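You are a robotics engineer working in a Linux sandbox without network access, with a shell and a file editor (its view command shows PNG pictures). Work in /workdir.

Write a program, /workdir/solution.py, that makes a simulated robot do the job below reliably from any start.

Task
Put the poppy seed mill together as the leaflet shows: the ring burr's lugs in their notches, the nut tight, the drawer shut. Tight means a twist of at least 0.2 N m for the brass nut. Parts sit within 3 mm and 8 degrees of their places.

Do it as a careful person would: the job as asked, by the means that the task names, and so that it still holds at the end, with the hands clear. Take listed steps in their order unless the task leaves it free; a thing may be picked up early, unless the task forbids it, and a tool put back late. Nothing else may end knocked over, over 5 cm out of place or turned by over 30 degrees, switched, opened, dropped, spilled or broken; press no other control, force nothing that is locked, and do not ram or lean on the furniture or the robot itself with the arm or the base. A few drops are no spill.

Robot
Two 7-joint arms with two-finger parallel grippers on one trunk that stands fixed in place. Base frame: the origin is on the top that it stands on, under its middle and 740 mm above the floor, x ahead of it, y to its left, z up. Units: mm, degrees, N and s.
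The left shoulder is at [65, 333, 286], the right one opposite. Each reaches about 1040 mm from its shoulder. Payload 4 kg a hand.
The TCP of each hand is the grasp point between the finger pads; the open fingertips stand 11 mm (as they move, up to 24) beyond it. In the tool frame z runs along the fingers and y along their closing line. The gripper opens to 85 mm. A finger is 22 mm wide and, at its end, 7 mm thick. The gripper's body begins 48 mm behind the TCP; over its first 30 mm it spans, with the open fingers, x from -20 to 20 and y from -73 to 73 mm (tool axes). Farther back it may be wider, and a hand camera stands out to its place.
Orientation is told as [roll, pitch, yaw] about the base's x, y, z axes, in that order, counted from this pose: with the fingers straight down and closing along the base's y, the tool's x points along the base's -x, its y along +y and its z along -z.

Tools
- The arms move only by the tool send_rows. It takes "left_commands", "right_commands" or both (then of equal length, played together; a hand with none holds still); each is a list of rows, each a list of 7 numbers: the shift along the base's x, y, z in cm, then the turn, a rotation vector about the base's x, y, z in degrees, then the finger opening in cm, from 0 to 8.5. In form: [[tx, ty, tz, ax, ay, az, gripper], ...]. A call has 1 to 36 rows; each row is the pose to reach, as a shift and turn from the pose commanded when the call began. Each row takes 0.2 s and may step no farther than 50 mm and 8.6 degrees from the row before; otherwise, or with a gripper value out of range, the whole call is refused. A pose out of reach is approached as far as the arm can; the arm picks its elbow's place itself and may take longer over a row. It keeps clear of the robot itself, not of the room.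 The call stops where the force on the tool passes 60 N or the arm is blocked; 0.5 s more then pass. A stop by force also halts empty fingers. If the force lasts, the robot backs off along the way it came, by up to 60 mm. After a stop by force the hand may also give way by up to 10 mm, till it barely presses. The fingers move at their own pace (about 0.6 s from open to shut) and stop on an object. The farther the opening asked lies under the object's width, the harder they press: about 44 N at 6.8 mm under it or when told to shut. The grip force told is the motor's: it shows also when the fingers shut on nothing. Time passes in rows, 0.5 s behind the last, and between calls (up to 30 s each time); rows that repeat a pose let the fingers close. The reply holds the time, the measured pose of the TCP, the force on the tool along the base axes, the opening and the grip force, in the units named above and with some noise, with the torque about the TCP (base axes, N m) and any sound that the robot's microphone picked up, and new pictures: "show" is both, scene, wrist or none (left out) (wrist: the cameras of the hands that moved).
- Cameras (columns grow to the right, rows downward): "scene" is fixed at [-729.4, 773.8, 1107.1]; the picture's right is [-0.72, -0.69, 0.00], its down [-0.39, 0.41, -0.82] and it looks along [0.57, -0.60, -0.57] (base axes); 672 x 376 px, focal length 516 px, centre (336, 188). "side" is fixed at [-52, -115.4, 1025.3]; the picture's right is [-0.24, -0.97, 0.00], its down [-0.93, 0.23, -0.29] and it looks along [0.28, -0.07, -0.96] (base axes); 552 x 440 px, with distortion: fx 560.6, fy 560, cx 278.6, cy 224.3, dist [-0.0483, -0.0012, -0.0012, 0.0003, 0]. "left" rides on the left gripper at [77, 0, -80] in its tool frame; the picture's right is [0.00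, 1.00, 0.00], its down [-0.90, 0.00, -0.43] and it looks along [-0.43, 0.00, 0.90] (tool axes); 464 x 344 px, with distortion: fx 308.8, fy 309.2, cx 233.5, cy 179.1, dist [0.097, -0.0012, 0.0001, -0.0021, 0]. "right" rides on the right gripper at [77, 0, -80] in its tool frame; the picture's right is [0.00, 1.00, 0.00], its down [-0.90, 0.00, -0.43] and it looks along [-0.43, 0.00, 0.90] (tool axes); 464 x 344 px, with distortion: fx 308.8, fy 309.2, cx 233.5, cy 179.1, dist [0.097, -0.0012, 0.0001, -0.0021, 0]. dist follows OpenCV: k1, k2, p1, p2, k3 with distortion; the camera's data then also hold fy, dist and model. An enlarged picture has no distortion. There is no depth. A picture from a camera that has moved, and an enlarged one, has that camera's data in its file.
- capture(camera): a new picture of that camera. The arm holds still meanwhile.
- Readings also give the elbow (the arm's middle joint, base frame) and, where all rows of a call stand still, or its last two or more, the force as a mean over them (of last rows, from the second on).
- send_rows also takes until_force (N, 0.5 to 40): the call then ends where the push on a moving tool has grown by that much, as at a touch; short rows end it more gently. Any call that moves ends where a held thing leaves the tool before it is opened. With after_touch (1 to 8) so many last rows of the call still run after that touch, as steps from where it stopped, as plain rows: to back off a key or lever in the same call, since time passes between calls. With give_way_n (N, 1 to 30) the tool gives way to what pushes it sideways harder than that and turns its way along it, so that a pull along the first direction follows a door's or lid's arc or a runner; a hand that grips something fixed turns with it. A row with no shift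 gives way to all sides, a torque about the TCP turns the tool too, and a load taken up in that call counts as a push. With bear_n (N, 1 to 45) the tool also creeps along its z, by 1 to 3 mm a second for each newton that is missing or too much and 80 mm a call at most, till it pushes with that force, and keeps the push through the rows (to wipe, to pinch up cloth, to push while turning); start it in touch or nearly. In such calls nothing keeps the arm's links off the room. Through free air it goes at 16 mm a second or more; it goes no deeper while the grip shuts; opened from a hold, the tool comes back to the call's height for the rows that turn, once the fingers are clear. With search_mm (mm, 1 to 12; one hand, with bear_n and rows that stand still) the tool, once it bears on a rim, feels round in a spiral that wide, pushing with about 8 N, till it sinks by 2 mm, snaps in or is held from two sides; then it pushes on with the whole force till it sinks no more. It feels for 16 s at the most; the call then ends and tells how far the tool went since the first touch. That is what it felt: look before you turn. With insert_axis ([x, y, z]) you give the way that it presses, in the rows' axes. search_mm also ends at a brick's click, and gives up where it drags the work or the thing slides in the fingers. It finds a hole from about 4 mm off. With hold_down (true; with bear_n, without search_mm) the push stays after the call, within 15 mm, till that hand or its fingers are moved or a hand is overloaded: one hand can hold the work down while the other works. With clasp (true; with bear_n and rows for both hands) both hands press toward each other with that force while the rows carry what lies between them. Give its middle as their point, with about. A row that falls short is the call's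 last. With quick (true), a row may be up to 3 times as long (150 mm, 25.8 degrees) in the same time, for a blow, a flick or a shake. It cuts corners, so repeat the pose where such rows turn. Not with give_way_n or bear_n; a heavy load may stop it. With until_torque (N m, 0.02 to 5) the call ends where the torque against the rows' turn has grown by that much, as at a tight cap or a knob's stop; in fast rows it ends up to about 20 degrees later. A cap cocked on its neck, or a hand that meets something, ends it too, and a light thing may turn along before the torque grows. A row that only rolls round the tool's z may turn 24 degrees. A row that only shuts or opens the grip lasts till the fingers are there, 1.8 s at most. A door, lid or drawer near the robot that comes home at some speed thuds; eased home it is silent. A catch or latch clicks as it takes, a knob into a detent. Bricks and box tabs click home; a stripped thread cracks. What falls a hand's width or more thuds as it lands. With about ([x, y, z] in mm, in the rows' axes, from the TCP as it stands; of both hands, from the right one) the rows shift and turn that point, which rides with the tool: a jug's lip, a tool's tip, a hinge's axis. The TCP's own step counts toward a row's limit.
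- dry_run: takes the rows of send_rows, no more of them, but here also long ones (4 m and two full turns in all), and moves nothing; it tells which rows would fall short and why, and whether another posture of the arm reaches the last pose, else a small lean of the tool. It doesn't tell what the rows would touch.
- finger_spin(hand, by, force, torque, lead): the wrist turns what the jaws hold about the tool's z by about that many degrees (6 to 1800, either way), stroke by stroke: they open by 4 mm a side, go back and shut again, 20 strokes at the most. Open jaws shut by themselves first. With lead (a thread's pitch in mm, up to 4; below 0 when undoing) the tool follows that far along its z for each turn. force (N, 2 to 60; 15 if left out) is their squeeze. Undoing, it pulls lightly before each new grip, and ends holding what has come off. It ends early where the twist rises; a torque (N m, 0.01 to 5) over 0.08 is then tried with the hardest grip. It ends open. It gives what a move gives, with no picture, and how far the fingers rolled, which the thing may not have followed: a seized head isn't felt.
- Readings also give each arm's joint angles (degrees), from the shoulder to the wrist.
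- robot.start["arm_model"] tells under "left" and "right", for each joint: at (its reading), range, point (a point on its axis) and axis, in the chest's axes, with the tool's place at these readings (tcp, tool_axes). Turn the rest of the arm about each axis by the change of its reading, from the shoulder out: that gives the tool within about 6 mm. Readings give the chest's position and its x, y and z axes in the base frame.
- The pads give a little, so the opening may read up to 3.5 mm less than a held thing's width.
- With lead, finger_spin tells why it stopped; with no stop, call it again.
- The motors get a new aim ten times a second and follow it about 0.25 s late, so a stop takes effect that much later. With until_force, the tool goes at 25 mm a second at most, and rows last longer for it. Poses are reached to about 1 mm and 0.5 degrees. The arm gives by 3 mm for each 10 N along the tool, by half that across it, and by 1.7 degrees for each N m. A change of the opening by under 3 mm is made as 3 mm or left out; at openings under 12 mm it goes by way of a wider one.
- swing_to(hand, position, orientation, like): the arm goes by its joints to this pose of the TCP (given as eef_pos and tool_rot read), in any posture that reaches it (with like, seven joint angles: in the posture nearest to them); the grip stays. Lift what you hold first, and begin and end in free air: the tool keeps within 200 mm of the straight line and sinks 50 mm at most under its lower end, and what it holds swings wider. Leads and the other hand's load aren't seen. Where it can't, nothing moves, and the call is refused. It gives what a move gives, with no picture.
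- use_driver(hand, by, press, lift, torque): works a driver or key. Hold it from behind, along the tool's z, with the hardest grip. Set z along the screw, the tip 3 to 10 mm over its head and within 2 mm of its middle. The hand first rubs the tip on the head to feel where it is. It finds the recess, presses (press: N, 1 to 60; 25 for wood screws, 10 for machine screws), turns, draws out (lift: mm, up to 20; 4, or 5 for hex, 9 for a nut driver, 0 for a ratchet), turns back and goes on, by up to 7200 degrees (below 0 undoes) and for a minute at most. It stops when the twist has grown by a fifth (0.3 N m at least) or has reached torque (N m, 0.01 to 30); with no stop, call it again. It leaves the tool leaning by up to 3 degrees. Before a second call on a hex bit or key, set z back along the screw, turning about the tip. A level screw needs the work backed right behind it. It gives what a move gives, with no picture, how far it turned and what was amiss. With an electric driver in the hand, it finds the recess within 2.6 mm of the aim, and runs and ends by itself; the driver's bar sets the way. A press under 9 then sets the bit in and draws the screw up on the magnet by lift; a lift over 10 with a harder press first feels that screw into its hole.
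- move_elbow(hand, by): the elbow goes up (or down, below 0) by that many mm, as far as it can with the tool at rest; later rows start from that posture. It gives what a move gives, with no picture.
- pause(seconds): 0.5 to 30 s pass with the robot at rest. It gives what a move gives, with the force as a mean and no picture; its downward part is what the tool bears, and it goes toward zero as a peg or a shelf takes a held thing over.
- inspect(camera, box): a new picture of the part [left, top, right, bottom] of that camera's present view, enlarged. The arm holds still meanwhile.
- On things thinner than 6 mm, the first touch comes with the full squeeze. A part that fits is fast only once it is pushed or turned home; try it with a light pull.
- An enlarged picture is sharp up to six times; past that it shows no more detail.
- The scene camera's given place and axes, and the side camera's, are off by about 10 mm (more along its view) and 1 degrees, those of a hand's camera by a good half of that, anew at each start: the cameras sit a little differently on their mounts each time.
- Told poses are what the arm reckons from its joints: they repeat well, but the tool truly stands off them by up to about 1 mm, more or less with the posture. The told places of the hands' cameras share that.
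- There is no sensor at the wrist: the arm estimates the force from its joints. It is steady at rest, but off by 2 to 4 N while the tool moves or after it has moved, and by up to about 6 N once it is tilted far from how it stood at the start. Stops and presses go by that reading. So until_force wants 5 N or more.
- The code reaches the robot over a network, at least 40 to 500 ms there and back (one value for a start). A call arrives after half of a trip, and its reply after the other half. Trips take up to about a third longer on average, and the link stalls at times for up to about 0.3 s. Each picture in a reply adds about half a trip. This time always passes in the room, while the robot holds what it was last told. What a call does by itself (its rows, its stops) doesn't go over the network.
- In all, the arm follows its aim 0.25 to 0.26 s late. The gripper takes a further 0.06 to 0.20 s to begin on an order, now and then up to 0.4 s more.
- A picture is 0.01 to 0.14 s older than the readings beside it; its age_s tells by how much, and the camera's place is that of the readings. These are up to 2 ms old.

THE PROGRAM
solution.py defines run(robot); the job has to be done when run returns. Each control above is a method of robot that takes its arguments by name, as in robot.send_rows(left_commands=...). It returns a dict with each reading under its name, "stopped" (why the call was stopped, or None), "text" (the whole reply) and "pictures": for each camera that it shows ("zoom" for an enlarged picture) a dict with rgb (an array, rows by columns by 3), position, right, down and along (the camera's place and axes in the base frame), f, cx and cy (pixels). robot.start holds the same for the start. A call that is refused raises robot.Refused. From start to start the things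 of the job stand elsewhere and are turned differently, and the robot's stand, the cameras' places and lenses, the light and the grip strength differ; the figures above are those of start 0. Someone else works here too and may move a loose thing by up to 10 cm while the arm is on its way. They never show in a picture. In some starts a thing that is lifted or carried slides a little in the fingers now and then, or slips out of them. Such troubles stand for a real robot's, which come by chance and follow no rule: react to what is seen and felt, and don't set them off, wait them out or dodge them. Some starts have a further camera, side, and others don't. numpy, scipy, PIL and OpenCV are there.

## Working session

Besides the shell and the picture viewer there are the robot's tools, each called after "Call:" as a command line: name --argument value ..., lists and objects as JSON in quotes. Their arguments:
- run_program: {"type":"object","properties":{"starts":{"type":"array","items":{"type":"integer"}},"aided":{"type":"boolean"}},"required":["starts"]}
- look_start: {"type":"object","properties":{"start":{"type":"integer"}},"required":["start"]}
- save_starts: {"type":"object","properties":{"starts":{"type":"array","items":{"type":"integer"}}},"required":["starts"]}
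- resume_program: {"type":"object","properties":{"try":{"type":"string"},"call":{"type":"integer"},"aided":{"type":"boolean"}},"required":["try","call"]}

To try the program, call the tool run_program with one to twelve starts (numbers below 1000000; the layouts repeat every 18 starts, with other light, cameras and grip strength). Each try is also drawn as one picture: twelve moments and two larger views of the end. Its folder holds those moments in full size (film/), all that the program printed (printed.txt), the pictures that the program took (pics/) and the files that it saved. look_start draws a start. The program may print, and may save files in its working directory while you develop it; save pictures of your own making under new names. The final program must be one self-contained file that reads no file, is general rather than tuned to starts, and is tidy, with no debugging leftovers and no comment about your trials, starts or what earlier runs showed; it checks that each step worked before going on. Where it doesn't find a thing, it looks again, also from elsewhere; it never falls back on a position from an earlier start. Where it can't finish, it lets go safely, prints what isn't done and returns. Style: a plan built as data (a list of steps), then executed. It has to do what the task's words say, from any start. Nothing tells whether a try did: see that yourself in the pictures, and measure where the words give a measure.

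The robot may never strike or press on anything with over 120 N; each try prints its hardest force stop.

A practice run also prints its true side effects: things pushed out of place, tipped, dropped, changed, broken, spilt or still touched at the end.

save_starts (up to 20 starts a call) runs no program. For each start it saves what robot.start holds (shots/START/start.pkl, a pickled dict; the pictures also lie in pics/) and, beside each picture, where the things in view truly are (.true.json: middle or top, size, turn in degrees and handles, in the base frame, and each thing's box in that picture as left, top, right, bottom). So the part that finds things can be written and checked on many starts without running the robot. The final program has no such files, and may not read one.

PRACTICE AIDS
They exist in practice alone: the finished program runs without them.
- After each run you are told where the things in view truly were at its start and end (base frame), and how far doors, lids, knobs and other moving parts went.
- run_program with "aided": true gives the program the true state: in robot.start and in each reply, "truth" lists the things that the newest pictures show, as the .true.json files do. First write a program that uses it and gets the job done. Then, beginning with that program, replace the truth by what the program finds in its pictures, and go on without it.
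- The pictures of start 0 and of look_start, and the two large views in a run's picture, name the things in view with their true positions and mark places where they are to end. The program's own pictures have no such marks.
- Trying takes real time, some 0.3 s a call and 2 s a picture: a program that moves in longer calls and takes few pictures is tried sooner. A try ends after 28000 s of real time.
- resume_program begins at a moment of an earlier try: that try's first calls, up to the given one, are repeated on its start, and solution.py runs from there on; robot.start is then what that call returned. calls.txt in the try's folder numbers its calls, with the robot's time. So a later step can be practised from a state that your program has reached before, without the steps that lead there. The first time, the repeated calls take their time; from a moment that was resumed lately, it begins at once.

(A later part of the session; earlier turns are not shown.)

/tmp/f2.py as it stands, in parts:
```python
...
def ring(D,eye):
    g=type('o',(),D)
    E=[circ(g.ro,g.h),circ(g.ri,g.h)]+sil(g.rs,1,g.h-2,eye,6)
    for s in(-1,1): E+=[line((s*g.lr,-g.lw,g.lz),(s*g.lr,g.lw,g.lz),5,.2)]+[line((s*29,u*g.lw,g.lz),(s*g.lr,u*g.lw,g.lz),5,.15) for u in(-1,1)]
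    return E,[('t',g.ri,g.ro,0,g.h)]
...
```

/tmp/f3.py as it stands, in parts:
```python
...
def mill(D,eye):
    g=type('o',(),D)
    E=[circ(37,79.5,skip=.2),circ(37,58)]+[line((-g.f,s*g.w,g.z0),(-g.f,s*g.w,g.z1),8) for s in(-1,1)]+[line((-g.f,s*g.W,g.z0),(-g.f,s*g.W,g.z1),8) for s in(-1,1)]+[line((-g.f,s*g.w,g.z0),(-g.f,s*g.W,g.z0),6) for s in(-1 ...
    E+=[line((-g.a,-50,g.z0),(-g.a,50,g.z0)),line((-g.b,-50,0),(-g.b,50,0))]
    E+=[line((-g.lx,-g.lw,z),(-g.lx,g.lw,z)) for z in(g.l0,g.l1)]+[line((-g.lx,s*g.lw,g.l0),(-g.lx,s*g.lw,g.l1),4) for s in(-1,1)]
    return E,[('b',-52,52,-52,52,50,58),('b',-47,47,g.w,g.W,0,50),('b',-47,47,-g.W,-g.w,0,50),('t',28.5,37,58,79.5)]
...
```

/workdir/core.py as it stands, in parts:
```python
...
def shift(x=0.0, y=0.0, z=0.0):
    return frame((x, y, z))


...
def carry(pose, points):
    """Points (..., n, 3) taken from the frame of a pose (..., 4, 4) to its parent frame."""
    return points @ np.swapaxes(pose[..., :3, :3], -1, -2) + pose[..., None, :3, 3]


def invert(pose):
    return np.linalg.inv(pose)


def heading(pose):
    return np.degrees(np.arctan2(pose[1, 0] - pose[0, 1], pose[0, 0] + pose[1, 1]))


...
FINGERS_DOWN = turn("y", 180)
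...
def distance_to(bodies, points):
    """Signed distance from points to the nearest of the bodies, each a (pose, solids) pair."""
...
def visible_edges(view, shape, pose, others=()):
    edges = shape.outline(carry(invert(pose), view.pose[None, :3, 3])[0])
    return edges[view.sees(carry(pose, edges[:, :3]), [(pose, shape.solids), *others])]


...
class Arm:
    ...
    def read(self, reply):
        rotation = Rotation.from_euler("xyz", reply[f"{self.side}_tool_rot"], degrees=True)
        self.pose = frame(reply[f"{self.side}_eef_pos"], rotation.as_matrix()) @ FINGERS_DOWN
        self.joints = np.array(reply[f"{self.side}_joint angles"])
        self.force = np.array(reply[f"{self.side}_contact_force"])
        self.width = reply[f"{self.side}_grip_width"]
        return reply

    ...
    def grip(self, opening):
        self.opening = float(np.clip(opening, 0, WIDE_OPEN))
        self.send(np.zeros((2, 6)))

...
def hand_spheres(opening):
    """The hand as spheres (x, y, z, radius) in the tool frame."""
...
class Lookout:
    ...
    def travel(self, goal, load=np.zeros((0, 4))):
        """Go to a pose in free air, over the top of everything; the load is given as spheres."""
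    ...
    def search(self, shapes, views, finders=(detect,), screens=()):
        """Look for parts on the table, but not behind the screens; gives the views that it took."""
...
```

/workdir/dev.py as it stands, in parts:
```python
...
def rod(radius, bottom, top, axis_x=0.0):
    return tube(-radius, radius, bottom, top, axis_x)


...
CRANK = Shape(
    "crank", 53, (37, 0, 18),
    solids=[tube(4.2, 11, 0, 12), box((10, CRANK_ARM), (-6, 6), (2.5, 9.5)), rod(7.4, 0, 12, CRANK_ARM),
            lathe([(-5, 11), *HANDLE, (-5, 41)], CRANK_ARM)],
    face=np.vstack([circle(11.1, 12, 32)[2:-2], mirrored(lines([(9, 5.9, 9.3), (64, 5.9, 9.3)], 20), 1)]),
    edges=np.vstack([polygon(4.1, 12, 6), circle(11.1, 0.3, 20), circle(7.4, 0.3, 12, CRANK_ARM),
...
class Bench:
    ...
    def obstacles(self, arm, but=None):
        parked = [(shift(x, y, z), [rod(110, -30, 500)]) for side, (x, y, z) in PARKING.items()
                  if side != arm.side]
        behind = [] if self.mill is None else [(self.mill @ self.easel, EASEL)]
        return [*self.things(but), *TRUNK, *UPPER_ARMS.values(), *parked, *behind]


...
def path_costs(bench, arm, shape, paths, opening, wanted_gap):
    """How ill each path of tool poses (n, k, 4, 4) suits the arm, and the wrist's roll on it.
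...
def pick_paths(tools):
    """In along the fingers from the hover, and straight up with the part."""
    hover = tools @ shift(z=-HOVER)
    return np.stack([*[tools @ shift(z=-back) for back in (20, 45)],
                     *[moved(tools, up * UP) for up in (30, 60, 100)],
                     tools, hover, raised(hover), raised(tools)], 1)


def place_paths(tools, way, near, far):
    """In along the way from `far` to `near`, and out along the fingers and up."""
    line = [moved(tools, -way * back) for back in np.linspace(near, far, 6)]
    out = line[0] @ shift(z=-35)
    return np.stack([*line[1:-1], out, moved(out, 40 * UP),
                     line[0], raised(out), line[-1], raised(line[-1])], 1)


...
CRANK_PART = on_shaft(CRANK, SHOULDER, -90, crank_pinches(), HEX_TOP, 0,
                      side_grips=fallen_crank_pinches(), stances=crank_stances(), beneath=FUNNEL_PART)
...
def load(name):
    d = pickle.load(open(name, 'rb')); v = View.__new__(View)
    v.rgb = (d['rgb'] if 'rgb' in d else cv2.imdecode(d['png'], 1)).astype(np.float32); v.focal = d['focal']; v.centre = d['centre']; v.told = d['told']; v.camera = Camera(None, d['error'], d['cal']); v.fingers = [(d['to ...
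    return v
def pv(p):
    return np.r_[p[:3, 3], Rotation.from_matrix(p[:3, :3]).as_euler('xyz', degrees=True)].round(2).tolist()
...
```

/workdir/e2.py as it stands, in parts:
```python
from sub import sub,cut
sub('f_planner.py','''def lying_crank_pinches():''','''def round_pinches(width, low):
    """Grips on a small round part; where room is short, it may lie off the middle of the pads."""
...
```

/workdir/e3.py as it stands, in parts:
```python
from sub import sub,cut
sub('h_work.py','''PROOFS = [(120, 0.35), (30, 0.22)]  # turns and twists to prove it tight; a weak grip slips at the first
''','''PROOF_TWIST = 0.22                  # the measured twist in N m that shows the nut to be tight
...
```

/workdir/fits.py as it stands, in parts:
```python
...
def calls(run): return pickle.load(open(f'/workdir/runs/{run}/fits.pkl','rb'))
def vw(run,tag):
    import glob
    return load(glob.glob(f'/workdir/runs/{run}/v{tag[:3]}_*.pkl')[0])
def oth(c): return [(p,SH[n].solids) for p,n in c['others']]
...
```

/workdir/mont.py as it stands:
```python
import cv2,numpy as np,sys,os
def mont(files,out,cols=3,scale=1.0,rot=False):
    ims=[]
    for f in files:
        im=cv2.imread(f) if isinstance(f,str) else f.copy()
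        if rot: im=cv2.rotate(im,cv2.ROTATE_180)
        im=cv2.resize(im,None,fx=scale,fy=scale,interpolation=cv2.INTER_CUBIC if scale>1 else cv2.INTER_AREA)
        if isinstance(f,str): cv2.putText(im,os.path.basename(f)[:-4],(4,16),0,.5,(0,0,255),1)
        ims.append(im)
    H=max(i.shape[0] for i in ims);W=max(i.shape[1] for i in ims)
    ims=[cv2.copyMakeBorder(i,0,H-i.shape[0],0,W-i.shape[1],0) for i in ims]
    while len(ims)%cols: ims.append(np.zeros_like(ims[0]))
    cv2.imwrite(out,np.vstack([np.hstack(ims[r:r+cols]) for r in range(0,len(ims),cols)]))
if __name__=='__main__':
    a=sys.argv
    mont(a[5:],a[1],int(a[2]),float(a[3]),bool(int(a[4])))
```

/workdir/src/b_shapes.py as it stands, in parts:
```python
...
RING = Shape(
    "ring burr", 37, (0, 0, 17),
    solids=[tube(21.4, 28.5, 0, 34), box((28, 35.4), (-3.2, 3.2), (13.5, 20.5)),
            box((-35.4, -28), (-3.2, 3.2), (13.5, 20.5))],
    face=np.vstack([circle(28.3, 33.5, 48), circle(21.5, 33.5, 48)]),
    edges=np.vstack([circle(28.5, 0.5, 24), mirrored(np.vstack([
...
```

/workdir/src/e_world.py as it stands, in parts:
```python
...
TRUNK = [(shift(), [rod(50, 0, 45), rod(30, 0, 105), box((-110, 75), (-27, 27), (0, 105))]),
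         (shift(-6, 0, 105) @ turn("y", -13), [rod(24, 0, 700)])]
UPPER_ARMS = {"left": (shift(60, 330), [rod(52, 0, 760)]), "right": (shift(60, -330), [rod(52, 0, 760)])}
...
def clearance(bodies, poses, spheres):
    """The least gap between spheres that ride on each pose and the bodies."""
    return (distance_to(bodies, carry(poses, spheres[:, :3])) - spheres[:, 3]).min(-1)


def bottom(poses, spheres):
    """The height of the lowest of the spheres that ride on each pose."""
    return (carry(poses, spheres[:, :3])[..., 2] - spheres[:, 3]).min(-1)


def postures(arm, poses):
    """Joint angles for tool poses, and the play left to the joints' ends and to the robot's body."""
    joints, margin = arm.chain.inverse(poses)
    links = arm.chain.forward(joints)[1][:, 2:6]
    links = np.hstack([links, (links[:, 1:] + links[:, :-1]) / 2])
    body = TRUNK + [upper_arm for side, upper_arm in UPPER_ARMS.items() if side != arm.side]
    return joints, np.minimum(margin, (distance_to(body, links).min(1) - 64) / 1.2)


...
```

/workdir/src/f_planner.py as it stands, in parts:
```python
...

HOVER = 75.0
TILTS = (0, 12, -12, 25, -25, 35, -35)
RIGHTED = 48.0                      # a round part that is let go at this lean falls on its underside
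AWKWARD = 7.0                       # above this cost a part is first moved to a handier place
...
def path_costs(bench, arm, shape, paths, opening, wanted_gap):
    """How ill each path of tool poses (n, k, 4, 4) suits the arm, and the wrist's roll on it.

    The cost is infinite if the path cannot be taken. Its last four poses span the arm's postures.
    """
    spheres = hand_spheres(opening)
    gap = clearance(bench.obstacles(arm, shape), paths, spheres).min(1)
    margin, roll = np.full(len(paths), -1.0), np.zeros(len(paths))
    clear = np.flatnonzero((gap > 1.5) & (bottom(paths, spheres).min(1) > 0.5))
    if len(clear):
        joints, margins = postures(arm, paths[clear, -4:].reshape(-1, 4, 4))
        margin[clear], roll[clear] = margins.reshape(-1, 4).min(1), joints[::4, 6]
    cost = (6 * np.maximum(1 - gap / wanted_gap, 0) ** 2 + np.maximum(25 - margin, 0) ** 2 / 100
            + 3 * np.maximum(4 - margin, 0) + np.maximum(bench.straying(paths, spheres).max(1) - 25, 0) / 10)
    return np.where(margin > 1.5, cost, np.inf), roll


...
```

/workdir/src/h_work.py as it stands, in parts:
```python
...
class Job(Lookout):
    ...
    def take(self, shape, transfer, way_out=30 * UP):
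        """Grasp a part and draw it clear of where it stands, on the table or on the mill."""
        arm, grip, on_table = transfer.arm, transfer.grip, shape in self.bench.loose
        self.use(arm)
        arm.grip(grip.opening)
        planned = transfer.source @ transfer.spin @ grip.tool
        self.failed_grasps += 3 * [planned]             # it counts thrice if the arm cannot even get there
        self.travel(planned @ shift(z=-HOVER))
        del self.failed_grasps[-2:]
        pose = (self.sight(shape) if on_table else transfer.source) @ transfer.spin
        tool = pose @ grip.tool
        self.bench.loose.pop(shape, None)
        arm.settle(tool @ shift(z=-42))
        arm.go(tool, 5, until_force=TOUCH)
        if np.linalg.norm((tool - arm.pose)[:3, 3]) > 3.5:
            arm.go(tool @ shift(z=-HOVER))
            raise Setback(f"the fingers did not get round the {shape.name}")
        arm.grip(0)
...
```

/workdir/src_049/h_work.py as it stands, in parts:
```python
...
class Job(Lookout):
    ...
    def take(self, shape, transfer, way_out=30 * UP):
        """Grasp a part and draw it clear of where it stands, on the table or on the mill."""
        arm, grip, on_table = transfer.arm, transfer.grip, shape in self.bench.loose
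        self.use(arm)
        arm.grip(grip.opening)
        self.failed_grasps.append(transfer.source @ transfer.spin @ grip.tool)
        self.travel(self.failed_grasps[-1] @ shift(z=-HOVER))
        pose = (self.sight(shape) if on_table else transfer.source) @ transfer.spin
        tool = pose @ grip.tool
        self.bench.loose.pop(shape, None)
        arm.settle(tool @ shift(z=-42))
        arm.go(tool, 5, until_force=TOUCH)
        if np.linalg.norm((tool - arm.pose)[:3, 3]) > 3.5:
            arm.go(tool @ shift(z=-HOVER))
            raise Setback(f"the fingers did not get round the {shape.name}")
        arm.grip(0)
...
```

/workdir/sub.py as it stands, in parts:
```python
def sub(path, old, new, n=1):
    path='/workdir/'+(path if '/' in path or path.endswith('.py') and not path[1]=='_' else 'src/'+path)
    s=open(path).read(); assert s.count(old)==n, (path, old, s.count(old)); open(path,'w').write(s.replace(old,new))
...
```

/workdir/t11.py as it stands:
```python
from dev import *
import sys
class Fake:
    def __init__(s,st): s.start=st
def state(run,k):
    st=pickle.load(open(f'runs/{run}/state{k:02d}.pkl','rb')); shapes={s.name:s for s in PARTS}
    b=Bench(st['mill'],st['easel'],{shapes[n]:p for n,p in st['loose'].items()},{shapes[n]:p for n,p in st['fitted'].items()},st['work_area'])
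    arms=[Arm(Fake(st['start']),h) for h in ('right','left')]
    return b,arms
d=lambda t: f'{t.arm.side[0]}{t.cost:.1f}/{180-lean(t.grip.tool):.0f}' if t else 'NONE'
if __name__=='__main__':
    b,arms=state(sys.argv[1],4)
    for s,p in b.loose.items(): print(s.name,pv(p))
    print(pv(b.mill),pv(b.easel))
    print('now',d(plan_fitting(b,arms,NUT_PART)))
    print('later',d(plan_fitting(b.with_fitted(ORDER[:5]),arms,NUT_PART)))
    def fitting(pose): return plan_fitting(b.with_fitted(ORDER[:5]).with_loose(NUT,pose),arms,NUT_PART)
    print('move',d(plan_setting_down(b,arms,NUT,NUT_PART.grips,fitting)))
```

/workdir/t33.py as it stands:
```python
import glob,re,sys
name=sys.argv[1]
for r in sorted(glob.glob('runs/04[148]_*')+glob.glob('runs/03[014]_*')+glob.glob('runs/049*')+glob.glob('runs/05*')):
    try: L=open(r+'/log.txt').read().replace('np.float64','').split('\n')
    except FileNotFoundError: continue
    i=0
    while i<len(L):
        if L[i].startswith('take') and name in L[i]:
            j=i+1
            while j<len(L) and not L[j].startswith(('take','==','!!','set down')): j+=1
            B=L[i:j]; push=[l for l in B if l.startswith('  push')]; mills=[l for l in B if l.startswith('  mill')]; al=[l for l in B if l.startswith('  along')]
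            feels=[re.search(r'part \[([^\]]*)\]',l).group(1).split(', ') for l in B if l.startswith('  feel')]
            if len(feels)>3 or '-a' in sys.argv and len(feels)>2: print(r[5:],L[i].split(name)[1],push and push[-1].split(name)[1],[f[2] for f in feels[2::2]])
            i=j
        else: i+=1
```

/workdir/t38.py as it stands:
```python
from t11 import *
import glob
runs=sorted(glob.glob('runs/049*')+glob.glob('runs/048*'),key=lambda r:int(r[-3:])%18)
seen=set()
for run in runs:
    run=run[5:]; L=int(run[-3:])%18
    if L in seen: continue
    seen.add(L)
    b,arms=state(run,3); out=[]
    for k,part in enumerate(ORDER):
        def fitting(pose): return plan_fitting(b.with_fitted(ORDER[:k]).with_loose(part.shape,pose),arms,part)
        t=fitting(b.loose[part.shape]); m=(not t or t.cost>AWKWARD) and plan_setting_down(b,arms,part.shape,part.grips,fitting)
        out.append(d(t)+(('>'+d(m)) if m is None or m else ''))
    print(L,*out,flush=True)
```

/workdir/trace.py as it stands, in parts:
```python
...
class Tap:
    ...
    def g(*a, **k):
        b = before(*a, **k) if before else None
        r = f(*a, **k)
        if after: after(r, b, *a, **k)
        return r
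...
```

```bash
cd /workdir && grep -h "would meet" runs/030_start360/log.txt runs/031_start378/log.txt runs/034_start387/log.txt runs/034_start389/log.txt runs/043_start407/log.txt | cut -c1-200; python3 - <<'E'
from sub import sub,cut
sub('h_work.py','''        planned = transfer.source @ transfer.spin @ grip.tool
        self.failed_grasps += 3 * [planned]             # it counts thrice if the arm cannot even get there
        self.travel(planned @ shift(z=-HOVER))
        del self.failed_grasps[-2:]
''','''        self.failed_grasps.append(transfer.source @ transfer.spin @ grip.tool)
        self.travel(self.failed_grasps[-1] @ shift(z=-HOVER))
''')
sub('e_world.py','''def postures(arm, poses):''','''def other_arm(arm):
    return [upper_arm for side, upper_arm in UPPER_ARMS.items() if side != arm.side]


def postures(arm, poses):''')
sub('e_world.py','''    body = TRUNK + [upper_arm for side, upper_arm in UPPER_ARMS.items() if side != arm.side]
    return joints, np.minimum(margin, (distance_to(body, links).min(1) - 64) / 1.2)
''','''    return joints, np.minimum(margin, (distance_to(TRUNK + other_arm(arm), links).min(1) - 64) / 1.2)
''')
sub('f_planner.py','''    clear = np.flatnonzero((gap > 1.5) & (bottom(paths, spheres).min(1) > 0.5))
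''','''    clear = np.flatnonzero((gap > 1.5) & (bottom(paths, spheres).min(1) > 0.5)
                           & (clearance(other_arm(arm), paths, spheres).min(1) > BERTH))
''')
sub('f_planner.py','''HOVER = 75.0
''','''HOVER = 75.0
BERTH = 17.0                        # the robot lets a hand come no nearer to its other arm
''')
E
./b.sh && time python3 t38.py > o2.txt; sed 's/>NONE//g' o1.txt | diff - o2.txt
```

```text
    #264 send_rows left hand out of reach, approached as far as the arm can: row 7 (row 7: the arm would meet the other arm; short by 7.0 mm and 0.0 degrees)
    #200 send_rows left hand out of reach, approached as far as the arm can: row 7 (row 7: the arm would meet the other arm; short by 13.0 mm and 0.0 degrees)
    #126 send_rows left hand out of reach, approached as far as the arm can: row 7 (row 7: the arm would meet the other arm; short by 4.0 mm and 0.0 degrees)
    #355 send_rows left hand out of reach, approached as far as the arm can: row 4 (row 4: the arm would meet the other arm; short by 8.0 mm and 0.0 degrees)
    #358 send_rows left hand out of reach, approached as far as the arm can: row 1 (row 1: the arm would meet the other arm; short by 21.0 mm and 0.0 degrees)
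    #359 send_rows left hand out of reach, approached as far as the arm can: row 1 (row 1: the arm would meet the other arm; short by 21.0 mm and 0.0 degrees)
    #360 send_rows left hand out of reach, approached as far as the arm can: row 1 (row 1: the arm would meet the other arm; short by 21.0 mm and 0.0 degrees)
    #361 send_rows left hand out of reach, approached as far as the arm can: row 1 (row 1: the arm would meet the other arm; short by 4.0 mm and 0.0 degrees)
    #362 send_rows left hand out of reach, approached as far as the arm can: row 1 (row 1: the arm would meet the other arm; short by 17.0 mm and 0.0 degrees)
    #415 send_rows left hand out of reach, approached as far as the arm can: row 4 (row 4: the arm would meet the other arm; short by 10.0 mm and 0.0 degrees)
    #418 send_rows left hand out of reach, approached as far as the arm can: row 1 (row 1: the arm would meet the other arm; short by 22.0 mm and 0.0 degrees)
    #419 send_rows left hand out of reach, approached as far as the arm can: row 1 (row 1: the arm would meet the other arm; short by 22.0 mm and 0.0 degrees)
    #420 send_rows left hand out of reach, approached as far as the arm can: row 1 (row 1: the arm would meet the other arm; short by 22.0 mm and 0.0 degrees)
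    #421 send_rows left hand out of reach, approached as far as the arm can: row 1 (row 1: the arm would meet the other arm; short by 4.0 mm and 0.0 degrees)
    #422 send_rows left hand out of reach, approached as far as the arm can: row 1 (row 1: the arm would meet the other arm; short by 18.0 mm and 0.0 degrees)
1c1
< 0 l1.6/12 l1.0/0 l1.1/12 r0.0/29 l4.1/0 l0.5/0 r3.5/25
---
> 0 l1.6/12 l1.0/0 l1.1/12 r0.0/29 l9.9/25>l10.6/25 l0.5/0 r3.5/25
9,10c9,10
< 8 r0.8/0 l0.5/0 l1.7/12 r0.1/29 r0.2/0 l1.1/12 l1.6/12
< 9 l1.2/12 l1.1/12 r0.7/12 r0.4/29 l1.2/0 l1.1/0 l2.6/12
---
> 8 r0.8/0 l0.5/0 l3.4/25 r0.1/29 r0.2/0 l1.1/12 l1.6/12
> 9 l1.2/12 l1.2/12 r0.7/12 r0.4/29 l1.2/0 l1.1/0 l2.6/12
12c12
< 11 r2.4/12 r1.5/12 r0.8/12 r0.0/29 r1.3/12 r3.4/12 NONE>l4.6/0
---
> 11 r2.4/12 r1.5/12 r0.8/12 r0.0/29 r1.3/12 r3.4/12 NONE>l5.1/0
real	3m51.813s
user	3m46.694s
sys	0m1.288s
```

```bash
cd /workdir && cat > t43.py <<'E'
from t11 import *
import glob
out=[]
for run in sorted(glob.glob('runs/0[345]*')):
    for f in sorted(glob.glob(run+'/v*_[lr].pkl')):
        D=pickle.load(open(f,'rb')); T=D['tool']; side='left' if f[-5]=='l' else 'right'
        o=[u for s,u in UPPER_ARMS.items() if s!=side]
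        if np.linalg.norm(T[:2,3]-o[0][0][:2,3])>260: continue
        S=hand_spheres(min(D['width'],85)); P=carry(T,S[:,:3]); g=distance_to(o,P)-S[:,3]; k=g.argmin()
        if g[k]<20: out.append((round(g[k]),round(P[k,2]),S[k].round().tolist(),f[5:-4],np.round(pv(T)).tolist()))
last=None
for o in sorted(out,key=lambda o:o[3]):
    if (o[3][:12],o[0],o[1])!=last: print(*o)
    last=(o[3][:12],o[0],o[1])
E
python3 t43.py | sort -n | head -70
```

```text
10 184 [55.0, 28.0, -149.0, 24.0] 041_start396/v050_l [176.0, -303.0, 27.0, -180.0, -12.0, -98.0]
10 215 [55.0, 28.0, -149.0, 24.0] 041_start396/v051_l [176.0, -303.0, 58.0, -180.0, -12.0, -98.0]
11 102 [-7.0, -54.0, -76.0, 15.0] 034_start387/v027_l [170.0, -375.0, 26.0, 180.0, 12.0, 45.0]
11 131 [-7.0, -54.0, -76.0, 15.0] 034_start387/v028_l [171.0, -374.0, 56.0, 180.0, 12.0, 45.0]
11 184 [55.0, 28.0, -149.0, 24.0] 051_start450/v058_l [177.0, -302.0, 27.0, 180.0, -12.0, -98.0]
11 185 [55.0, 28.0, -149.0, 24.0] 044_start414/v079_l [178.0, -302.0, 28.0, -180.0, -12.0, -98.0]
11 215 [55.0, 28.0, -149.0, 24.0] 044_start414/v080_l [178.0, -302.0, 58.0, -180.0, -12.0, -98.0]
11 215 [55.0, 28.0, -149.0, 24.0] 051_start450/v059_l [177.0, -302.0, 58.0, 180.0, -12.0, -98.0]
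11 215 [55.0, 28.0, -149.0, 24.0] 052_start468/v082_l [178.0, -304.0, 58.0, -180.0, -12.0, -98.0]
12 185 [55.0, 28.0, -149.0, 24.0] 030_start360/v062_l [179.0, -303.0, 28.0, -180.0, -12.0, -98.0]
12 185 [55.0, 28.0, -149.0, 24.0] 031_start378/v046_l [178.0, -304.0, 28.0, 180.0, -12.0, -98.0]
12 185 [55.0, 28.0, -149.0, 24.0] 052_start468/v081_l [178.0, -304.0, 28.0, 180.0, -12.0, -98.0]
12 211 [55.0, 28.0, -149.0, 24.0] 048_start425/v069_l [203.0, -286.0, 63.0, -180.0, 0.0, -127.0]
12 215 [55.0, 28.0, -149.0, 24.0] 030_start360/v063_l [179.0, -304.0, 58.0, -180.0, -12.0, -98.0]
12 215 [55.0, 28.0, -149.0, 24.0] 031_start378/v047_l [177.0, -304.0, 58.0, 180.0, -12.0, -98.0]
12 310 [55.0, 28.0, -149.0, 24.0] 034_start389/v063_l [201.0, -283.0, 160.0, 180.0, -0.0, -127.0]
12 311 [55.0, 28.0, -149.0, 24.0] 043_start407/v018_l [202.0, -286.0, 162.0, -180.0, 0.0, -127.0]
13 182 [55.0, 28.0, -149.0, 24.0] 048_start425/v068_l [203.0, -286.0, 33.0, -180.0, 0.0, -127.0]
13 182 [55.0, 28.0, -149.0, 24.0] 049_start443/v074_l [203.0, -285.0, 33.0, -180.0, 0.0, -127.0]
13 182 [55.0, 28.0, -149.0, 24.0] 052_start461/v085_l [203.0, -285.0, 34.0, 180.0, 0.0, -127.0]
13 212 [55.0, 28.0, -149.0, 24.0] 049_start443/v075_l [202.0, -286.0, 63.0, -180.0, -0.0, -127.0]
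13 212 [55.0, 28.0, -149.0, 24.0] 052_start461/v086_l [204.0, -286.0, 63.0, -180.0, 0.0, -126.0]
13 213 [55.0, 28.0, -149.0, 24.0] 030_start371/v064_l [202.0, -285.0, 64.0, 180.0, 0.0, -127.0]
13 256 [55.0, 28.0, -149.0, 24.0] 049_start443/v072_l [202.0, -285.0, 107.0, 180.0, 0.0, -127.0]
13 257 [55.0, 28.0, -149.0, 24.0] 030_start371/v061_l [203.0, -287.0, 108.0, -180.0, -0.0, -126.0]
13 314 [-7.0, 47.0, -76.0, 15.0] 052_start468/v054_l [186.0, -328.0, 238.0, -180.0, 0.0, -68.0]
14 152 [-44.0, 0.0, -98.0, 21.0] 049_start440/v031_l [165.0, -296.0, 47.0, -180.0, 12.0, 23.0]
14 153 [-44.0, 0.0, -98.0, 21.0] 052_start458/v031_l [165.0, -297.0, 48.0, 180.0, 12.0, 24.0]
14 154 [-44.0, 0.0, -98.0, 21.0] 030_start368/v031_l [164.0, -297.0, 49.0, 180.0, 12.0, 24.0]
14 154 [-44.0, 0.0, -98.0, 21.0] 041_start404/v031_l [164.0, -296.0, 49.0, -180.0, 12.0, 24.0]
14 183 [-44.0, 0.0, -98.0, 21.0] 030_start368/v032_l [164.0, -296.0, 78.0, 180.0, 12.0, 24.0]
14 183 [55.0, 28.0, -149.0, 24.0] 030_start371/v063_l [203.0, -285.0, 34.0, 180.0, 0.0, -127.0]
14 258 [55.0, 28.0, -149.0, 24.0] 041_start396/v048_l [178.0, -288.0, 101.0, 180.0, -12.0, -98.0]
14 258 [55.0, 28.0, -149.0, 24.0] 052_start461/v083_l [203.0, -287.0, 109.0, 180.0, -0.0, -127.0]
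14 311 [-7.0, 47.0, -76.0, 15.0] 052_start468/v074_l [187.0, -327.0, 236.0, 180.0, -0.0, -68.0]
14 312 [7.0, -47.0, -76.0, 15.0] 052_start468/v069_l [187.0, -328.0, 236.0, 180.0, 0.0, 112.0]
14 313 [-7.0, 47.0, -76.0, 15.0] 052_start468/v064_l [186.0, -327.0, 237.0, -180.0, 0.0, -68.0]
15 131 [-44.0, 0.0, -98.0, 21.0] 049_start441/v023_l [166.0, -295.0, 26.0, -180.0, 12.0, 15.0]
15 183 [-44.0, 0.0, -98.0, 21.0] 034_start386/v036_l [165.0, -297.0, 78.0, 180.0, 12.0, 24.0]
15 183 [-44.0, 0.0, -98.0, 21.0] 049_start440/v032_l [165.0, -296.0, 78.0, -180.0, 12.0, 23.0]
15 183 [-44.0, 0.0, -98.0, 21.0] 052_start458/v032_l [165.0, -296.0, 78.0, 180.0, 12.0, 24.0]
15 184 [-44.0, 0.0, -98.0, 21.0] 041_start404/v032_l [164.0, -296.0, 79.0, 180.0, 12.0, 24.0]
15 257 [55.0, 28.0, -149.0, 24.0] 048_start425/v066_l [204.0, -284.0, 108.0, -180.0, -0.0, -127.0]
15 258 [55.0, 28.0, -149.0, 24.0] 031_start378/v044_l [179.0, -288.0, 101.0, 180.0, -12.0, -98.0]
15 310 [7.0, -47.0, -76.0, 15.0] 052_start468/v059_l [187.0, -327.0, 234.0, 180.0, -0.0, 112.0]
16 153 [-44.0, 0.0, -98.0, 21.0] 034_start386/v035_l [166.0, -297.0, 48.0, 180.0, 12.0, 24.0]
16 161 [-44.0, 0.0, -98.0, 21.0] 049_start441/v024_l [167.0, -296.0, 57.0, -180.0, 12.0, 15.0]
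16 257 [55.0, 28.0, -149.0, 24.0] 030_start360/v060_l [181.0, -289.0, 100.0, -180.0, -12.0, -99.0]
16 258 [55.0, 28.0, -149.0, 24.0] 044_start414/v077_l [179.0, -287.0, 100.0, 180.0, -12.0, -98.0]
16 258 [55.0, 28.0, -149.0, 24.0] 052_start468/v079_l [180.0, -288.0, 100.0, -180.0, -12.0, -98.0]
17 131 [-44.0, 0.0, -98.0, 21.0] 030_start369/v023_l [167.0, -295.0, 26.0, 180.0, 12.0, 15.0]
17 131 [-44.0, 0.0, -98.0, 21.0] 048_start423/v022_l [167.0, -294.0, 26.0, 180.0, 12.0, 15.0]
17 132 [-44.0, 0.0, -98.0, 21.0] 034_start388/v055_l [162.0, -280.0, 27.0, -180.0, 12.0, 30.0]
17 132 [-44.0, 0.0, -98.0, 21.0] 048_start442/v056_l [160.0, -280.0, 27.0, -180.0, 12.0, 30.0]
17 132 [-44.0, 0.0, -98.0, 21.0] 052_start459/v023_l [167.0, -296.0, 27.0, 180.0, 12.0, 15.0]
17 133 [-44.0, 0.0, -98.0, 21.0] 030_start370/v076_l [160.0, -280.0, 28.0, -180.0, 12.0, 30.0]
17 133 [-44.0, 0.0, -98.0, 21.0] 041_start406/v104_l [161.0, -280.0, 28.0, 180.0, 12.0, 30.0]
17 161 [-44.0, 0.0, -98.0, 21.0] 052_start459/v024_l [167.0, -296.0, 56.0, 180.0, 12.0, 15.0]
17 162 [-44.0, 0.0, -98.0, 21.0] 030_start369/v024_l [167.0, -294.0, 57.0, 180.0, 12.0, 15.0]
17 162 [-44.0, 0.0, -98.0, 21.0] 034_start388/v056_l [162.0, -279.0, 58.0, -180.0, 12.0, 30.0]
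17 163 [-44.0, 0.0, -98.0, 21.0] 030_start370/v077_l [159.0, -280.0, 58.0, 180.0, 12.0, 30.0]
17 163 [-44.0, 0.0, -98.0, 21.0] 041_start406/v105_l [161.0, -280.0, 58.0, 180.0, 12.0, 30.0]
17 163 [-44.0, 0.0, -98.0, 21.0] 048_start442/v057_l [161.0, -279.0, 58.0, 180.0, 12.0, 30.0]
17 174 [55.0, 28.0, -149.0, 24.0] 044_start418/v014_l [206.0, -296.0, 25.0, -180.0, -0.0, -120.0]
17 204 [55.0, 28.0, -149.0, 24.0] 044_start418/v015_l [205.0, -296.0, 55.0, -180.0, -0.0, -120.0]
17 259 [55.0, 28.0, -149.0, 24.0] 051_start450/v056_l [179.0, -283.0, 102.0, 180.0, -12.0, -98.0]
17 78 [-7.0, -45.0, -30.0, 13.0] 048_start422/v040_l [157.0, -378.0, 48.0, 180.0, 25.0, 28.0]
18 121 [7.0, 58.0, -76.0, 15.0] 048_start422/v046_l [166.0, -396.0, 49.0, -180.0, -25.0, -137.0]
18 131 [-44.0, 0.0, -98.0, 21.0] 041_start405/v025_l [168.0, -295.0, 26.0, 180.0, 12.0, 15.0]
18 132 [-44.0, 0.0, -98.0, 21.0] 044_start424/v059_l [161.0, -278.0, 27.0, 180.0, 12.0, 30.0]
```

```bash
cd /workdir && cat > t44.py <<'E'
from t11 import *
import dev
b,arms=state('052_start468',9); R,L=arms; part=CRANK_PART; shape=CRANK
pose=b.loose[shape]; goal=b.mill@part.seat; way=np.array([0,0,-1.])
dev.BERTH=-99
bul=[(shift(60,-330),[rod(52,270,330)])]
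for arm in arms:
  for g in part.grips:
    P=pick_paths((pose@g.tool)[None]); Q=place_paths((goal@g.tool)[None],way,part.release,part.entry)
    c1=path_costs(b,arm,shape,P,g.opening,14)[0][0]; c2=path_costs(b,arm,shape,Q,g.width+9,4)[0][0]
    if c1+c2+g.cost<14:
        S=hand_spheres(g.opening)
        print(arm.side,g.width,np.round(pv(g.tool))[3:],'grip %.1f take %.1f leave %.1f'%(g.cost,c1,c2),'gap',clearance(b.obstacles(arm,shape),P,S).min().round(),clearance(b.obstacles(arm,shape),Q,hand_spheres(g.width+9)).min().round(),'bulge',clearance(bul,P,S)[0].round(),'margins',postures(arm,P[0,-4:])[1].round(),postures(arm,Q[0,-4:])[1].round())
E
python3 t44.py
```

```text
left 12 [180.   0. 180.] grip 0.0 take 3.5 leave 0.1 gap 14.0 12.0 bulge [27. 27. 27. 27. 14. 27. 19. 14. 14.] margins [6. 6. 6. 6.] [23. 23. 23. 23.]
left 12 [180.  12. 180.] grip 0.6 take 11.0 leave 0.0 gap 4.0 14.0 bulge [20. 19. 19. 19. 19. 19. 20.  4.  7.] margins [3. 6. 6. 3.] [31. 30. 30. 29.]
left 12 [180.  25. 180.] grip 2.8 take 4.5 leave 0.0 gap 4.0 12.0 bulge [38. 37. 31. 28. 27. 38. 43.  6.  4.] margins [27. 25. 16. 14.] [43. 46. 46. 44.]
left 12 [180.   0.  -0.] grip 0.5 take 2.7 leave 0.0 gap 14.0 12.0 bulge [27. 27. 27. 27. 27. 27. 27. 14. 14.] margins [9. 9. 9. 9.] [53. 40. 48. 40.]
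left 12 [180. -12.  -0.] grip 1.1 take 11.2 leave 0.0 gap 4.0 14.0 bulge [20. 19. 19. 19. 19. 19. 20.  4.  7.] margins [3. 6. 6. 3.] [57. 58. 60. 57.]
left 12 [180. -25.  -0.] grip 3.3 take 3.3 leave 0.0 gap 4.0 12.0 bulge [38. 33. 31. 24. 18. 38. 17.  6.  4.] margins [27. 44. 45. 27.] [43. 48. 46. 50.]
left 22 [-180.   12.  150.] grip 7.1 take 0.8 leave 0.0 gap 12.0 11.0 bulge [47. 48. 43. 43. 42. 49. 52. 23. 12.] margins [20. 20. 17. 17.] [58. 51. 59. 51.]
left 22 [-180.   25.  150.] grip 9.3 take 0.0 leave 0.0 gap 26.0 11.0 bulge [87. 91. 78. 71. 57. 86. 87. 49. 26.] margins [47. 43. 28. 26.] [51. 57. 54. 57.]
left 22 [-180.   35.  150.] grip 11.9 take 0.0 leave 0.0 gap 15.0 11.0 bulge [123. 117. 110.  90.  67. 120. 110.  64.  34.] margins [43. 36. 45. 42.] [47. 52. 49. 53.]
left 22 [180. -12. -30.] grip 7.1 take 0.3 leave 0.0 gap 11.0 11.0 bulge [47. 32. 41. 19. 11. 49. 17. 23. 12.] margins [33. 42. 42. 33.] [58. 51. 59. 51.]
left 22 [180. -25. -30.] grip 9.3 take 0.0 leave 0.0 gap 26.0 11.0 bulge [62. 52. 50. 32. 27. 74. 49. 44. 26.] margins [54. 49. 59. 66.] [51. 57. 54. 57.]
left 22 [180. -35. -30.] grip 11.9 take 0.0 leave 0.0 gap 30.0 11.0 bulge [83. 80. 68. 52. 39. 89. 77. 63. 34.] margins [44. 36. 45. 53.] [47. 52. 49. 53.]
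left 22 [180.   0.  30.] grip 6.5 take 7.2 leave 0.0 gap 14.0 11.0 bulge [21. 21. 21. 21. 21. 21. 21. 14. 14.] margins [3. 3. 3. 3.] [55. 42. 50. 42.]
```

```bash
cd /workdir && python3 - <<'E'
from sub import sub,cut
sub('f_planner.py','''    clear = np.flatnonzero((gap > 1.5) & (bottom(paths, spheres).min(1) > 0.5)
                           & (clearance(other_arm(arm), paths, spheres).min(1) > BERTH))
''','''    berth = clearance([(base, BERTH) for base, _ in other_arm(arm)], paths, spheres).min(1)
    clear = np.flatnonzero((gap > 1.5) & (berth > 0) & (bottom(paths, spheres).min(1) > 0.5))
''')
sub('f_planner.py','''BERTH = 17.0                        # the robot lets a hand come no nearer to its other arm
''','''BERTH = [rod(69, 275, 330)]         # the robot lets no hand this near to its other arm's shoulder
''')
E
./b.sh && time python3 t38.py > o2.txt; sed 's/>NONE//g' o1.txt | diff - o2.txt; grep -A75 "held thing left" runs/052_start458/log.txt | grep -v "changed by as much" | cut -c1-200 | tail -22
```

```text
1c1
< 0 l1.6/12 l1.0/0 l1.1/12 r0.0/29 l4.1/0 l0.5/0 r3.5/25
---
> 0 l1.6/12 l1.0/0 l1.1/12 r0.0/29 l9.9/25>l10.6/25 l0.5/0 r3.5/25
12c12
< 11 r2.4/12 r1.5/12 r0.8/12 r0.0/29 r1.3/12 r3.4/12 NONE>l4.6/0
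---
> 11 r2.4/12 r1.5/12 r0.8/12 r0.0/29 r1.3/12 r3.4/12 NONE>l5.1/0
  mill 055_l [0.1, -0.5, -0.1, 0.0, 0.0, -0.0]
  feel #220 t413 left [0.4, 0.7, -13.4] part [0.9, -1.0, 77.3, -0.3, -0.2, 89.9] F [1.2, 0.3, -2.3]
  feel #221 t414 left [0.0, -0.2, -0.2] part [-0.2, -0.2, 84.1, 0.3, -0.1, 93.9] F [2.3, -1.4, -3.9]
  slide 056_l ring burr [0.1, -0.2, -0.0, 0.1, -0.0, 0.0] 0.66 w 56.7
  mill 057_l [0.2, -0.3, -0.0, 0.0, 0.0, 0.0]
  feel #227 t419 left [0.2, 0.4, -13.1] part [0.4, -0.7, 77.0, -0.4, 0.1, 93.9] F [0.7, -0.4, -3.5]
  feel #228 t420 left [-0.0, -0.7, 0.1] part [0.1, 0.5, 83.8, 0.2, -0.1, 86.1] F [1.4, 0.6, -3.8]
  slide 058_l ring burr [-0.2, 0.4, 0.0, 0.0, -0.0, 0.0] 0.7 w 56.7
  mill 059_l [0.0, -0.8, -0.2, 0.0, 0.0, 0.0]
  feel #234 t426 left [0.3, 0.0, -13.1] part [-0.0, -1.2, 76.9, -0.4, 0.4, 85.9] F [-0.3, -2.2, -3.7]
!! #235 t429 set the ring burr's lugs in their notches: the ring burr does not go in
  feel #237 t435 left [-2.2, 1.3, -3.4] part [-107.5, -46.5, -0.6, -0.1, -0.3, 30.0] F [3.4, -2.2, 3.4]
set down #239 t437 48
  mill 060_l [-0.0, -0.1, -0.3, 0.0, 0.0, -0.0]
  along 060_l ring burr [-0.1, 0.2, 59.8, -0.1, 0.3, 91.4] 0.1
  detect 061_l ring burr ([312.7, -191.3, 0.0, 25.2], 0.84)
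take #251 t455 ring burr left cost 0.8 lean 12
  detect 062_l seed drawer None
  detect 062_l brass funnel None
  detect 062_l crank ([320.7, -43.5, 0.0, -97.2], 0.79)
  detect 062_l brass nut ([312.9, -320.4, -0.0, 0.0], 0.94)
  detect 062_l ring burr ([312.8, -190.9, 0.0, 24.9], 0.79)
real	3m36.683s
user	3m35.177s
sys	0m0.813s
```

```bash
cd /workdir && python3 fits.py 052_start458 3 0.7 036 037 038 040 041 046 >/dev/null; python3 t33.py "ring burr" | cut -c1-260 | tail -30
```

```text
030_start363  right cost 0.7 lean 12  [1.0, 0.5, -1.8] 0.78 ['66.9', '66.8', '64.3']
030_start369  left cost 0.7 lean 12  [-0.5, -1.4, -2.1] 0.8 ['65.8', '77.9', '66.3', '78.5', '66.8', '64.2']
030_start370  left cost 0.7 lean 12  [-0.6, 0.7, -0.8] 0.72 ['67.3', '67.5', '67.5', '66.5', '67.5', '67.4', '80.2', '71.9']
031_start377  left cost 0.8 lean 12  [-0.6, 0.6, -0.2] 0.84 ['79.1', '77.3', '77.6', '78.5', '77.0', '79.6']
031_start380  left cost 0.9 lean 12  [-0.3, -0.0, -1.6] 0.82 ['78.7', '79.3', '79.3', '63.1']
031_start381  right cost 0.7 lean 12  [-0.7, 1.6, 0.1] 0.64 ['78.3', '65.6', '78.5', '79.3', '66.5', '80.4', '81.0', '80.1']
034_start394  left cost 0.8 lean 12  [-0.4, 0.1, 0.2] 0.85 ['66.6', '68.7', '67.8', '78.8', '80.2', '66.2', '79.2', '79.8']
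041_start396  left cost 0.6 lean 12  [-1.0, -0.2, -0.9] 0.76 ['66.0', '63.9']
041_start404  left cost 1.2 lean 12  [0.5, -0.3, 0.7] 0.81 ['65.6', '66.2', '65.9', '63.7']
044_start414  left cost 0.6 lean 12  [-0.1, 0.0, -0.2] 0.79 ['67.5', '67.1', '80.7', '67.4', '66.6', '80.3', '79.2', '80.0']
044_start415  left cost 0.9 lean 12  [-0.7, 0.7, -1.0] 0.78 ['68.3', '68.3', '68.0']
048_start425  right cost 0.8 lean 0  [0.1, -0.1, -0.0] 0.75 ['77.5', '63.4']
048_start427  right cost 1.0 lean 12  [0.1, 0.6, -1.8] 0.75 ['67.3', '67.3', '67.5', '79.7', '76.9', '80.4', '79.2', '79.8']
049_start435  right cost 0.7 lean 12  [-0.1, 0.2, 0.2] 0.8 ['78.6', '64.2']
049_start438  right cost 1.1 lean 12  [1.2, -1.0, 1.8] 0.83 ['65.5', '66.5', '63.5']
049_start439  left cost 0.8 lean 12  [0.2, -0.0, 0.8] 0.63 ['67.2', '66.9', '67.7', '64.5']
051_start453  right cost 0.7 lean 12  [-0.0, 0.4, 0.1] 0.76 ['78.2', '63.6']
052_start458  left cost 0.7 lean 12  [-0.0, 0.1, 8.0] 0.78 ['69.9', '66.2', '78.1', '76.4', '76.3', '77.3', '76.2', '77.3', '77.0', '76.9']
052_start467  left cost 0.8 lean 12  [0.0, 0.3, 0.8] 0.8 ['78.1', '75.7', '75.7', '65.9', '64.4']
052_start468  left cost 0.6 lean 12  [0.1, -0.2, -0.5] 0.74 ['66.0', '63.2']
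052_start471  right cost 0.7 lean 12  [0.1, 0.3, 1.1] 0.83 ['78.7', '64.4']
```

View /workdir/v/a.png

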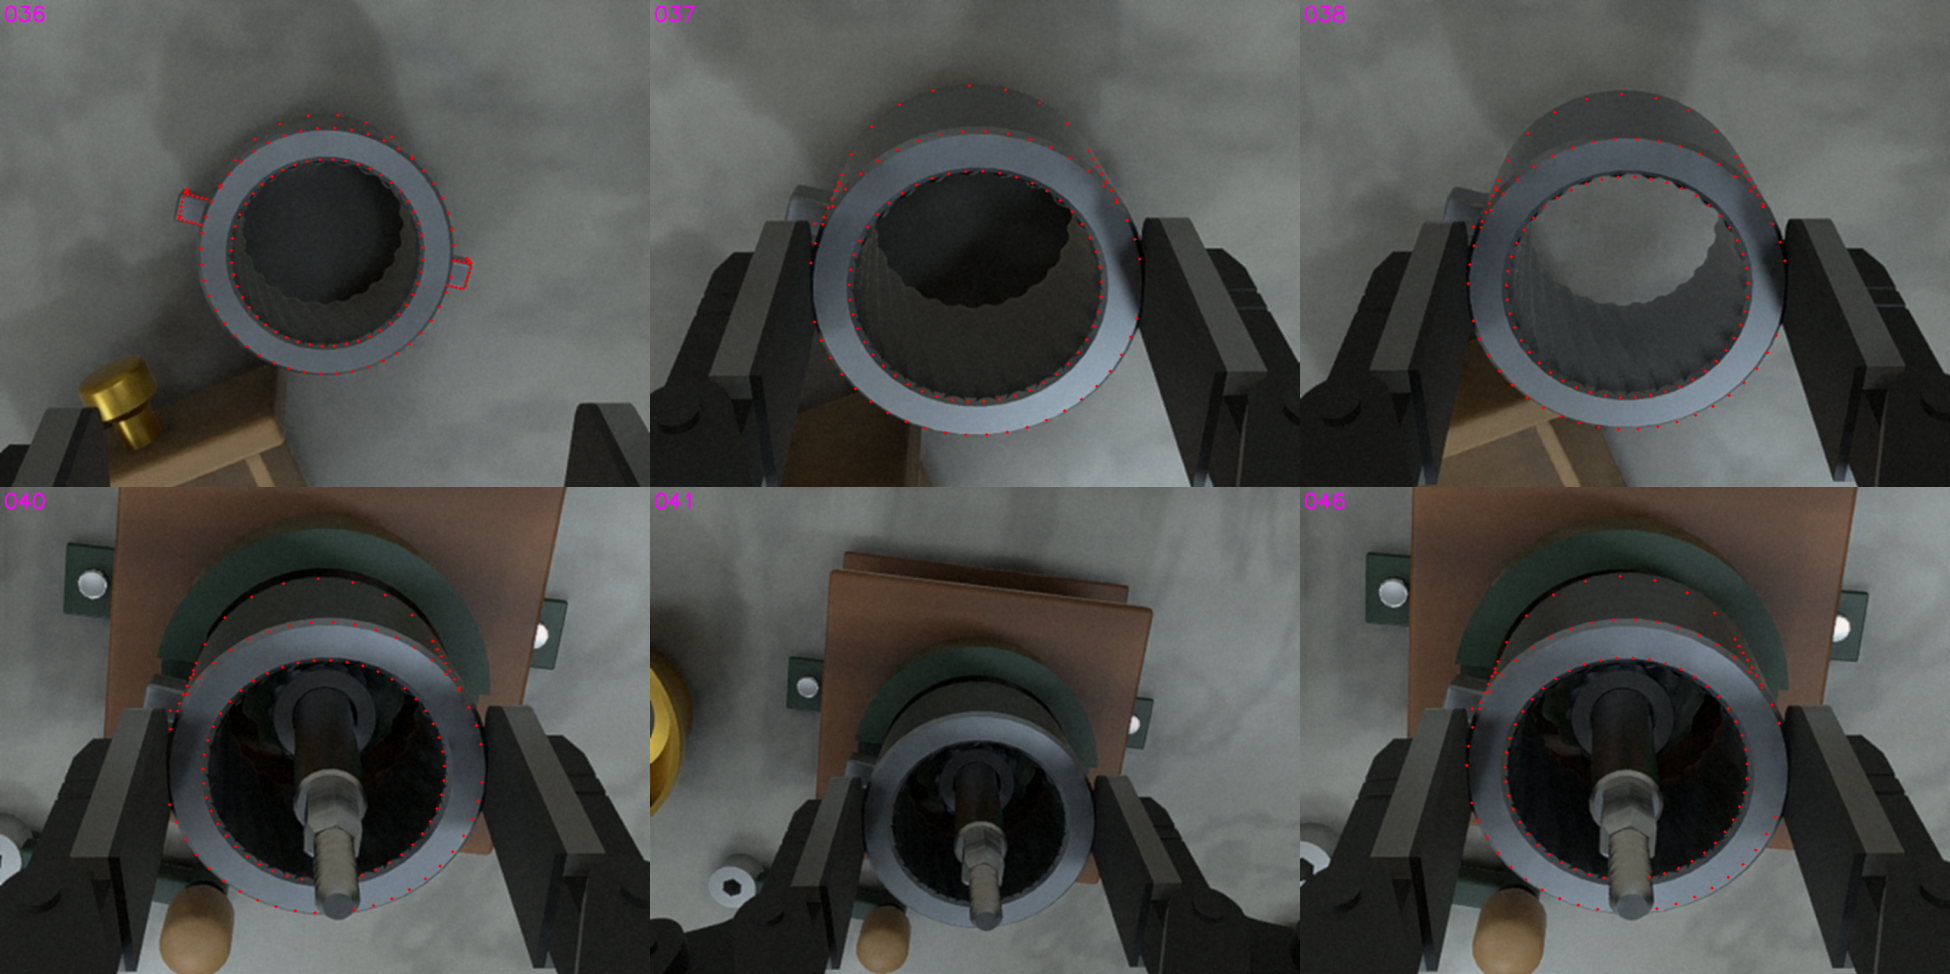

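```bash
cd /workdir && cat > t45.py <<'E'
from fits import *
import glob,re
rows=[]
for f in sorted(glob.glob('runs/0[345]*/log.txt')):
    t=open(f).read()
    for seg in re.split(r'\ntake ',t)[1:]:
        if 'ring burr' not in seg.split('\n')[0]: continue
        seg=seg.split('\n== ')[0]
        m=re.search(r'push (\S+) ring burr (\[.*?\])',seg)
        R=[eval(x) for x in re.findall(r'feel .*? part (\[.*?\])',seg)]
        tr=[r for r in R if 60<r[2]<81.5 and abs(r[0])<5 and abs(r[1])<5]
        if not m or not tr: continue
        run=f[5:-8]; c=[c for c in calls(run) if c['view']==m[1] and c['fn']=='follow_push'][0]
        v=vw(run,m[1]); e=visible_edges(v,RING,c['args'][0],oth(c)); lug=(np.hypot(e[:,0],e[:,1])>28.9).sum()
        g=heading(invert(c['args'][0])@v.fingers[0][0]@FINGERS_DOWN)%180
        z=tr[0][2]; kind='ok' if z<65.3 else 'lug' if z<72 else 'rim'
        rows.append((round(g/15)*15%180,lug,eval(m[2])[2],kind,len(tr),run))
import pickle; pickle.dump(rows,open('v/ring.pkl','wb'))
for g in sorted({r[0] for r in rows}):
    S=[r for r in rows if r[0]==g]
    print(g,len(S),'lug samples',np.median([r[1] for r in S]),'yaw sd %.1f'%np.std([r[2] for r in S]),{k:sum(r[3]==k for r in S) for k in('ok','lug','rim')},[r[2] for r in S if r[3]=='lug'])
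for lo,hi in((0,.4),(.4,.8),(.8,1.3),(1.3,20)):
    S=[r for r in rows if lo<=abs(r[2])<hi]; print(lo,hi,len(S),{k:sum(r[3]==k for r in S) for k in('ok','lug','rim')})
E
python3 t45.py
```

```text
0 9 lug samples 24.0 yaw sd 0.9 {'ok': 8, 'lug': 0, 'rim': 1} []
15 16 lug samples 24.0 yaw sd 0.5 {'ok': 14, 'lug': 2, 'rim': 0} [0.2, 0.7]
30 9 lug samples 24.0 yaw sd 0.6 {'ok': 8, 'lug': 0, 'rim': 1} []
45 18 lug samples 24.0 yaw sd 0.7 {'ok': 15, 'lug': 1, 'rim': 2} [-2.1]
60 6 lug samples 24.0 yaw sd 0.4 {'ok': 3, 'lug': 3, 'rim': 0} [-0.9, -0.2, -0.5]
75 8 lug samples 21.0 yaw sd 0.8 {'ok': 3, 'lug': 1, 'rim': 4} [-1.8]
90 1 lug samples 16.0 yaw sd 0.0 {'ok': 1, 'lug': 0, 'rim': 0} []
105 7 lug samples 20.0 yaw sd 2.6 {'ok': 6, 'lug': 1, 'rim': 0} [8.0]
120 6 lug samples 24.0 yaw sd 1.1 {'ok': 5, 'lug': 1, 'rim': 0} [1.8]
135 1 lug samples 24.0 yaw sd 0.0 {'ok': 1, 'lug': 0, 'rim': 0} []
150 29 lug samples 24.0 yaw sd 0.8 {'ok': 25, 'lug': 4, 'rim': 0} [-0.8, -1.0, -1.8, 0.8]
165 2 lug samples 24.0 yaw sd 0.2 {'ok': 2, 'lug': 0, 'rim': 0} []
0 0.4 38 {'ok': 31, 'lug': 2, 'rim': 5}
0.4 0.8 24 {'ok': 22, 'lug': 2, 'rim': 0}
0.8 1.3 31 {'ok': 25, 'lug': 4, 'rim': 2}
1.3 20 19 {'ok': 13, 'lug': 5, 'rim': 1}
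```

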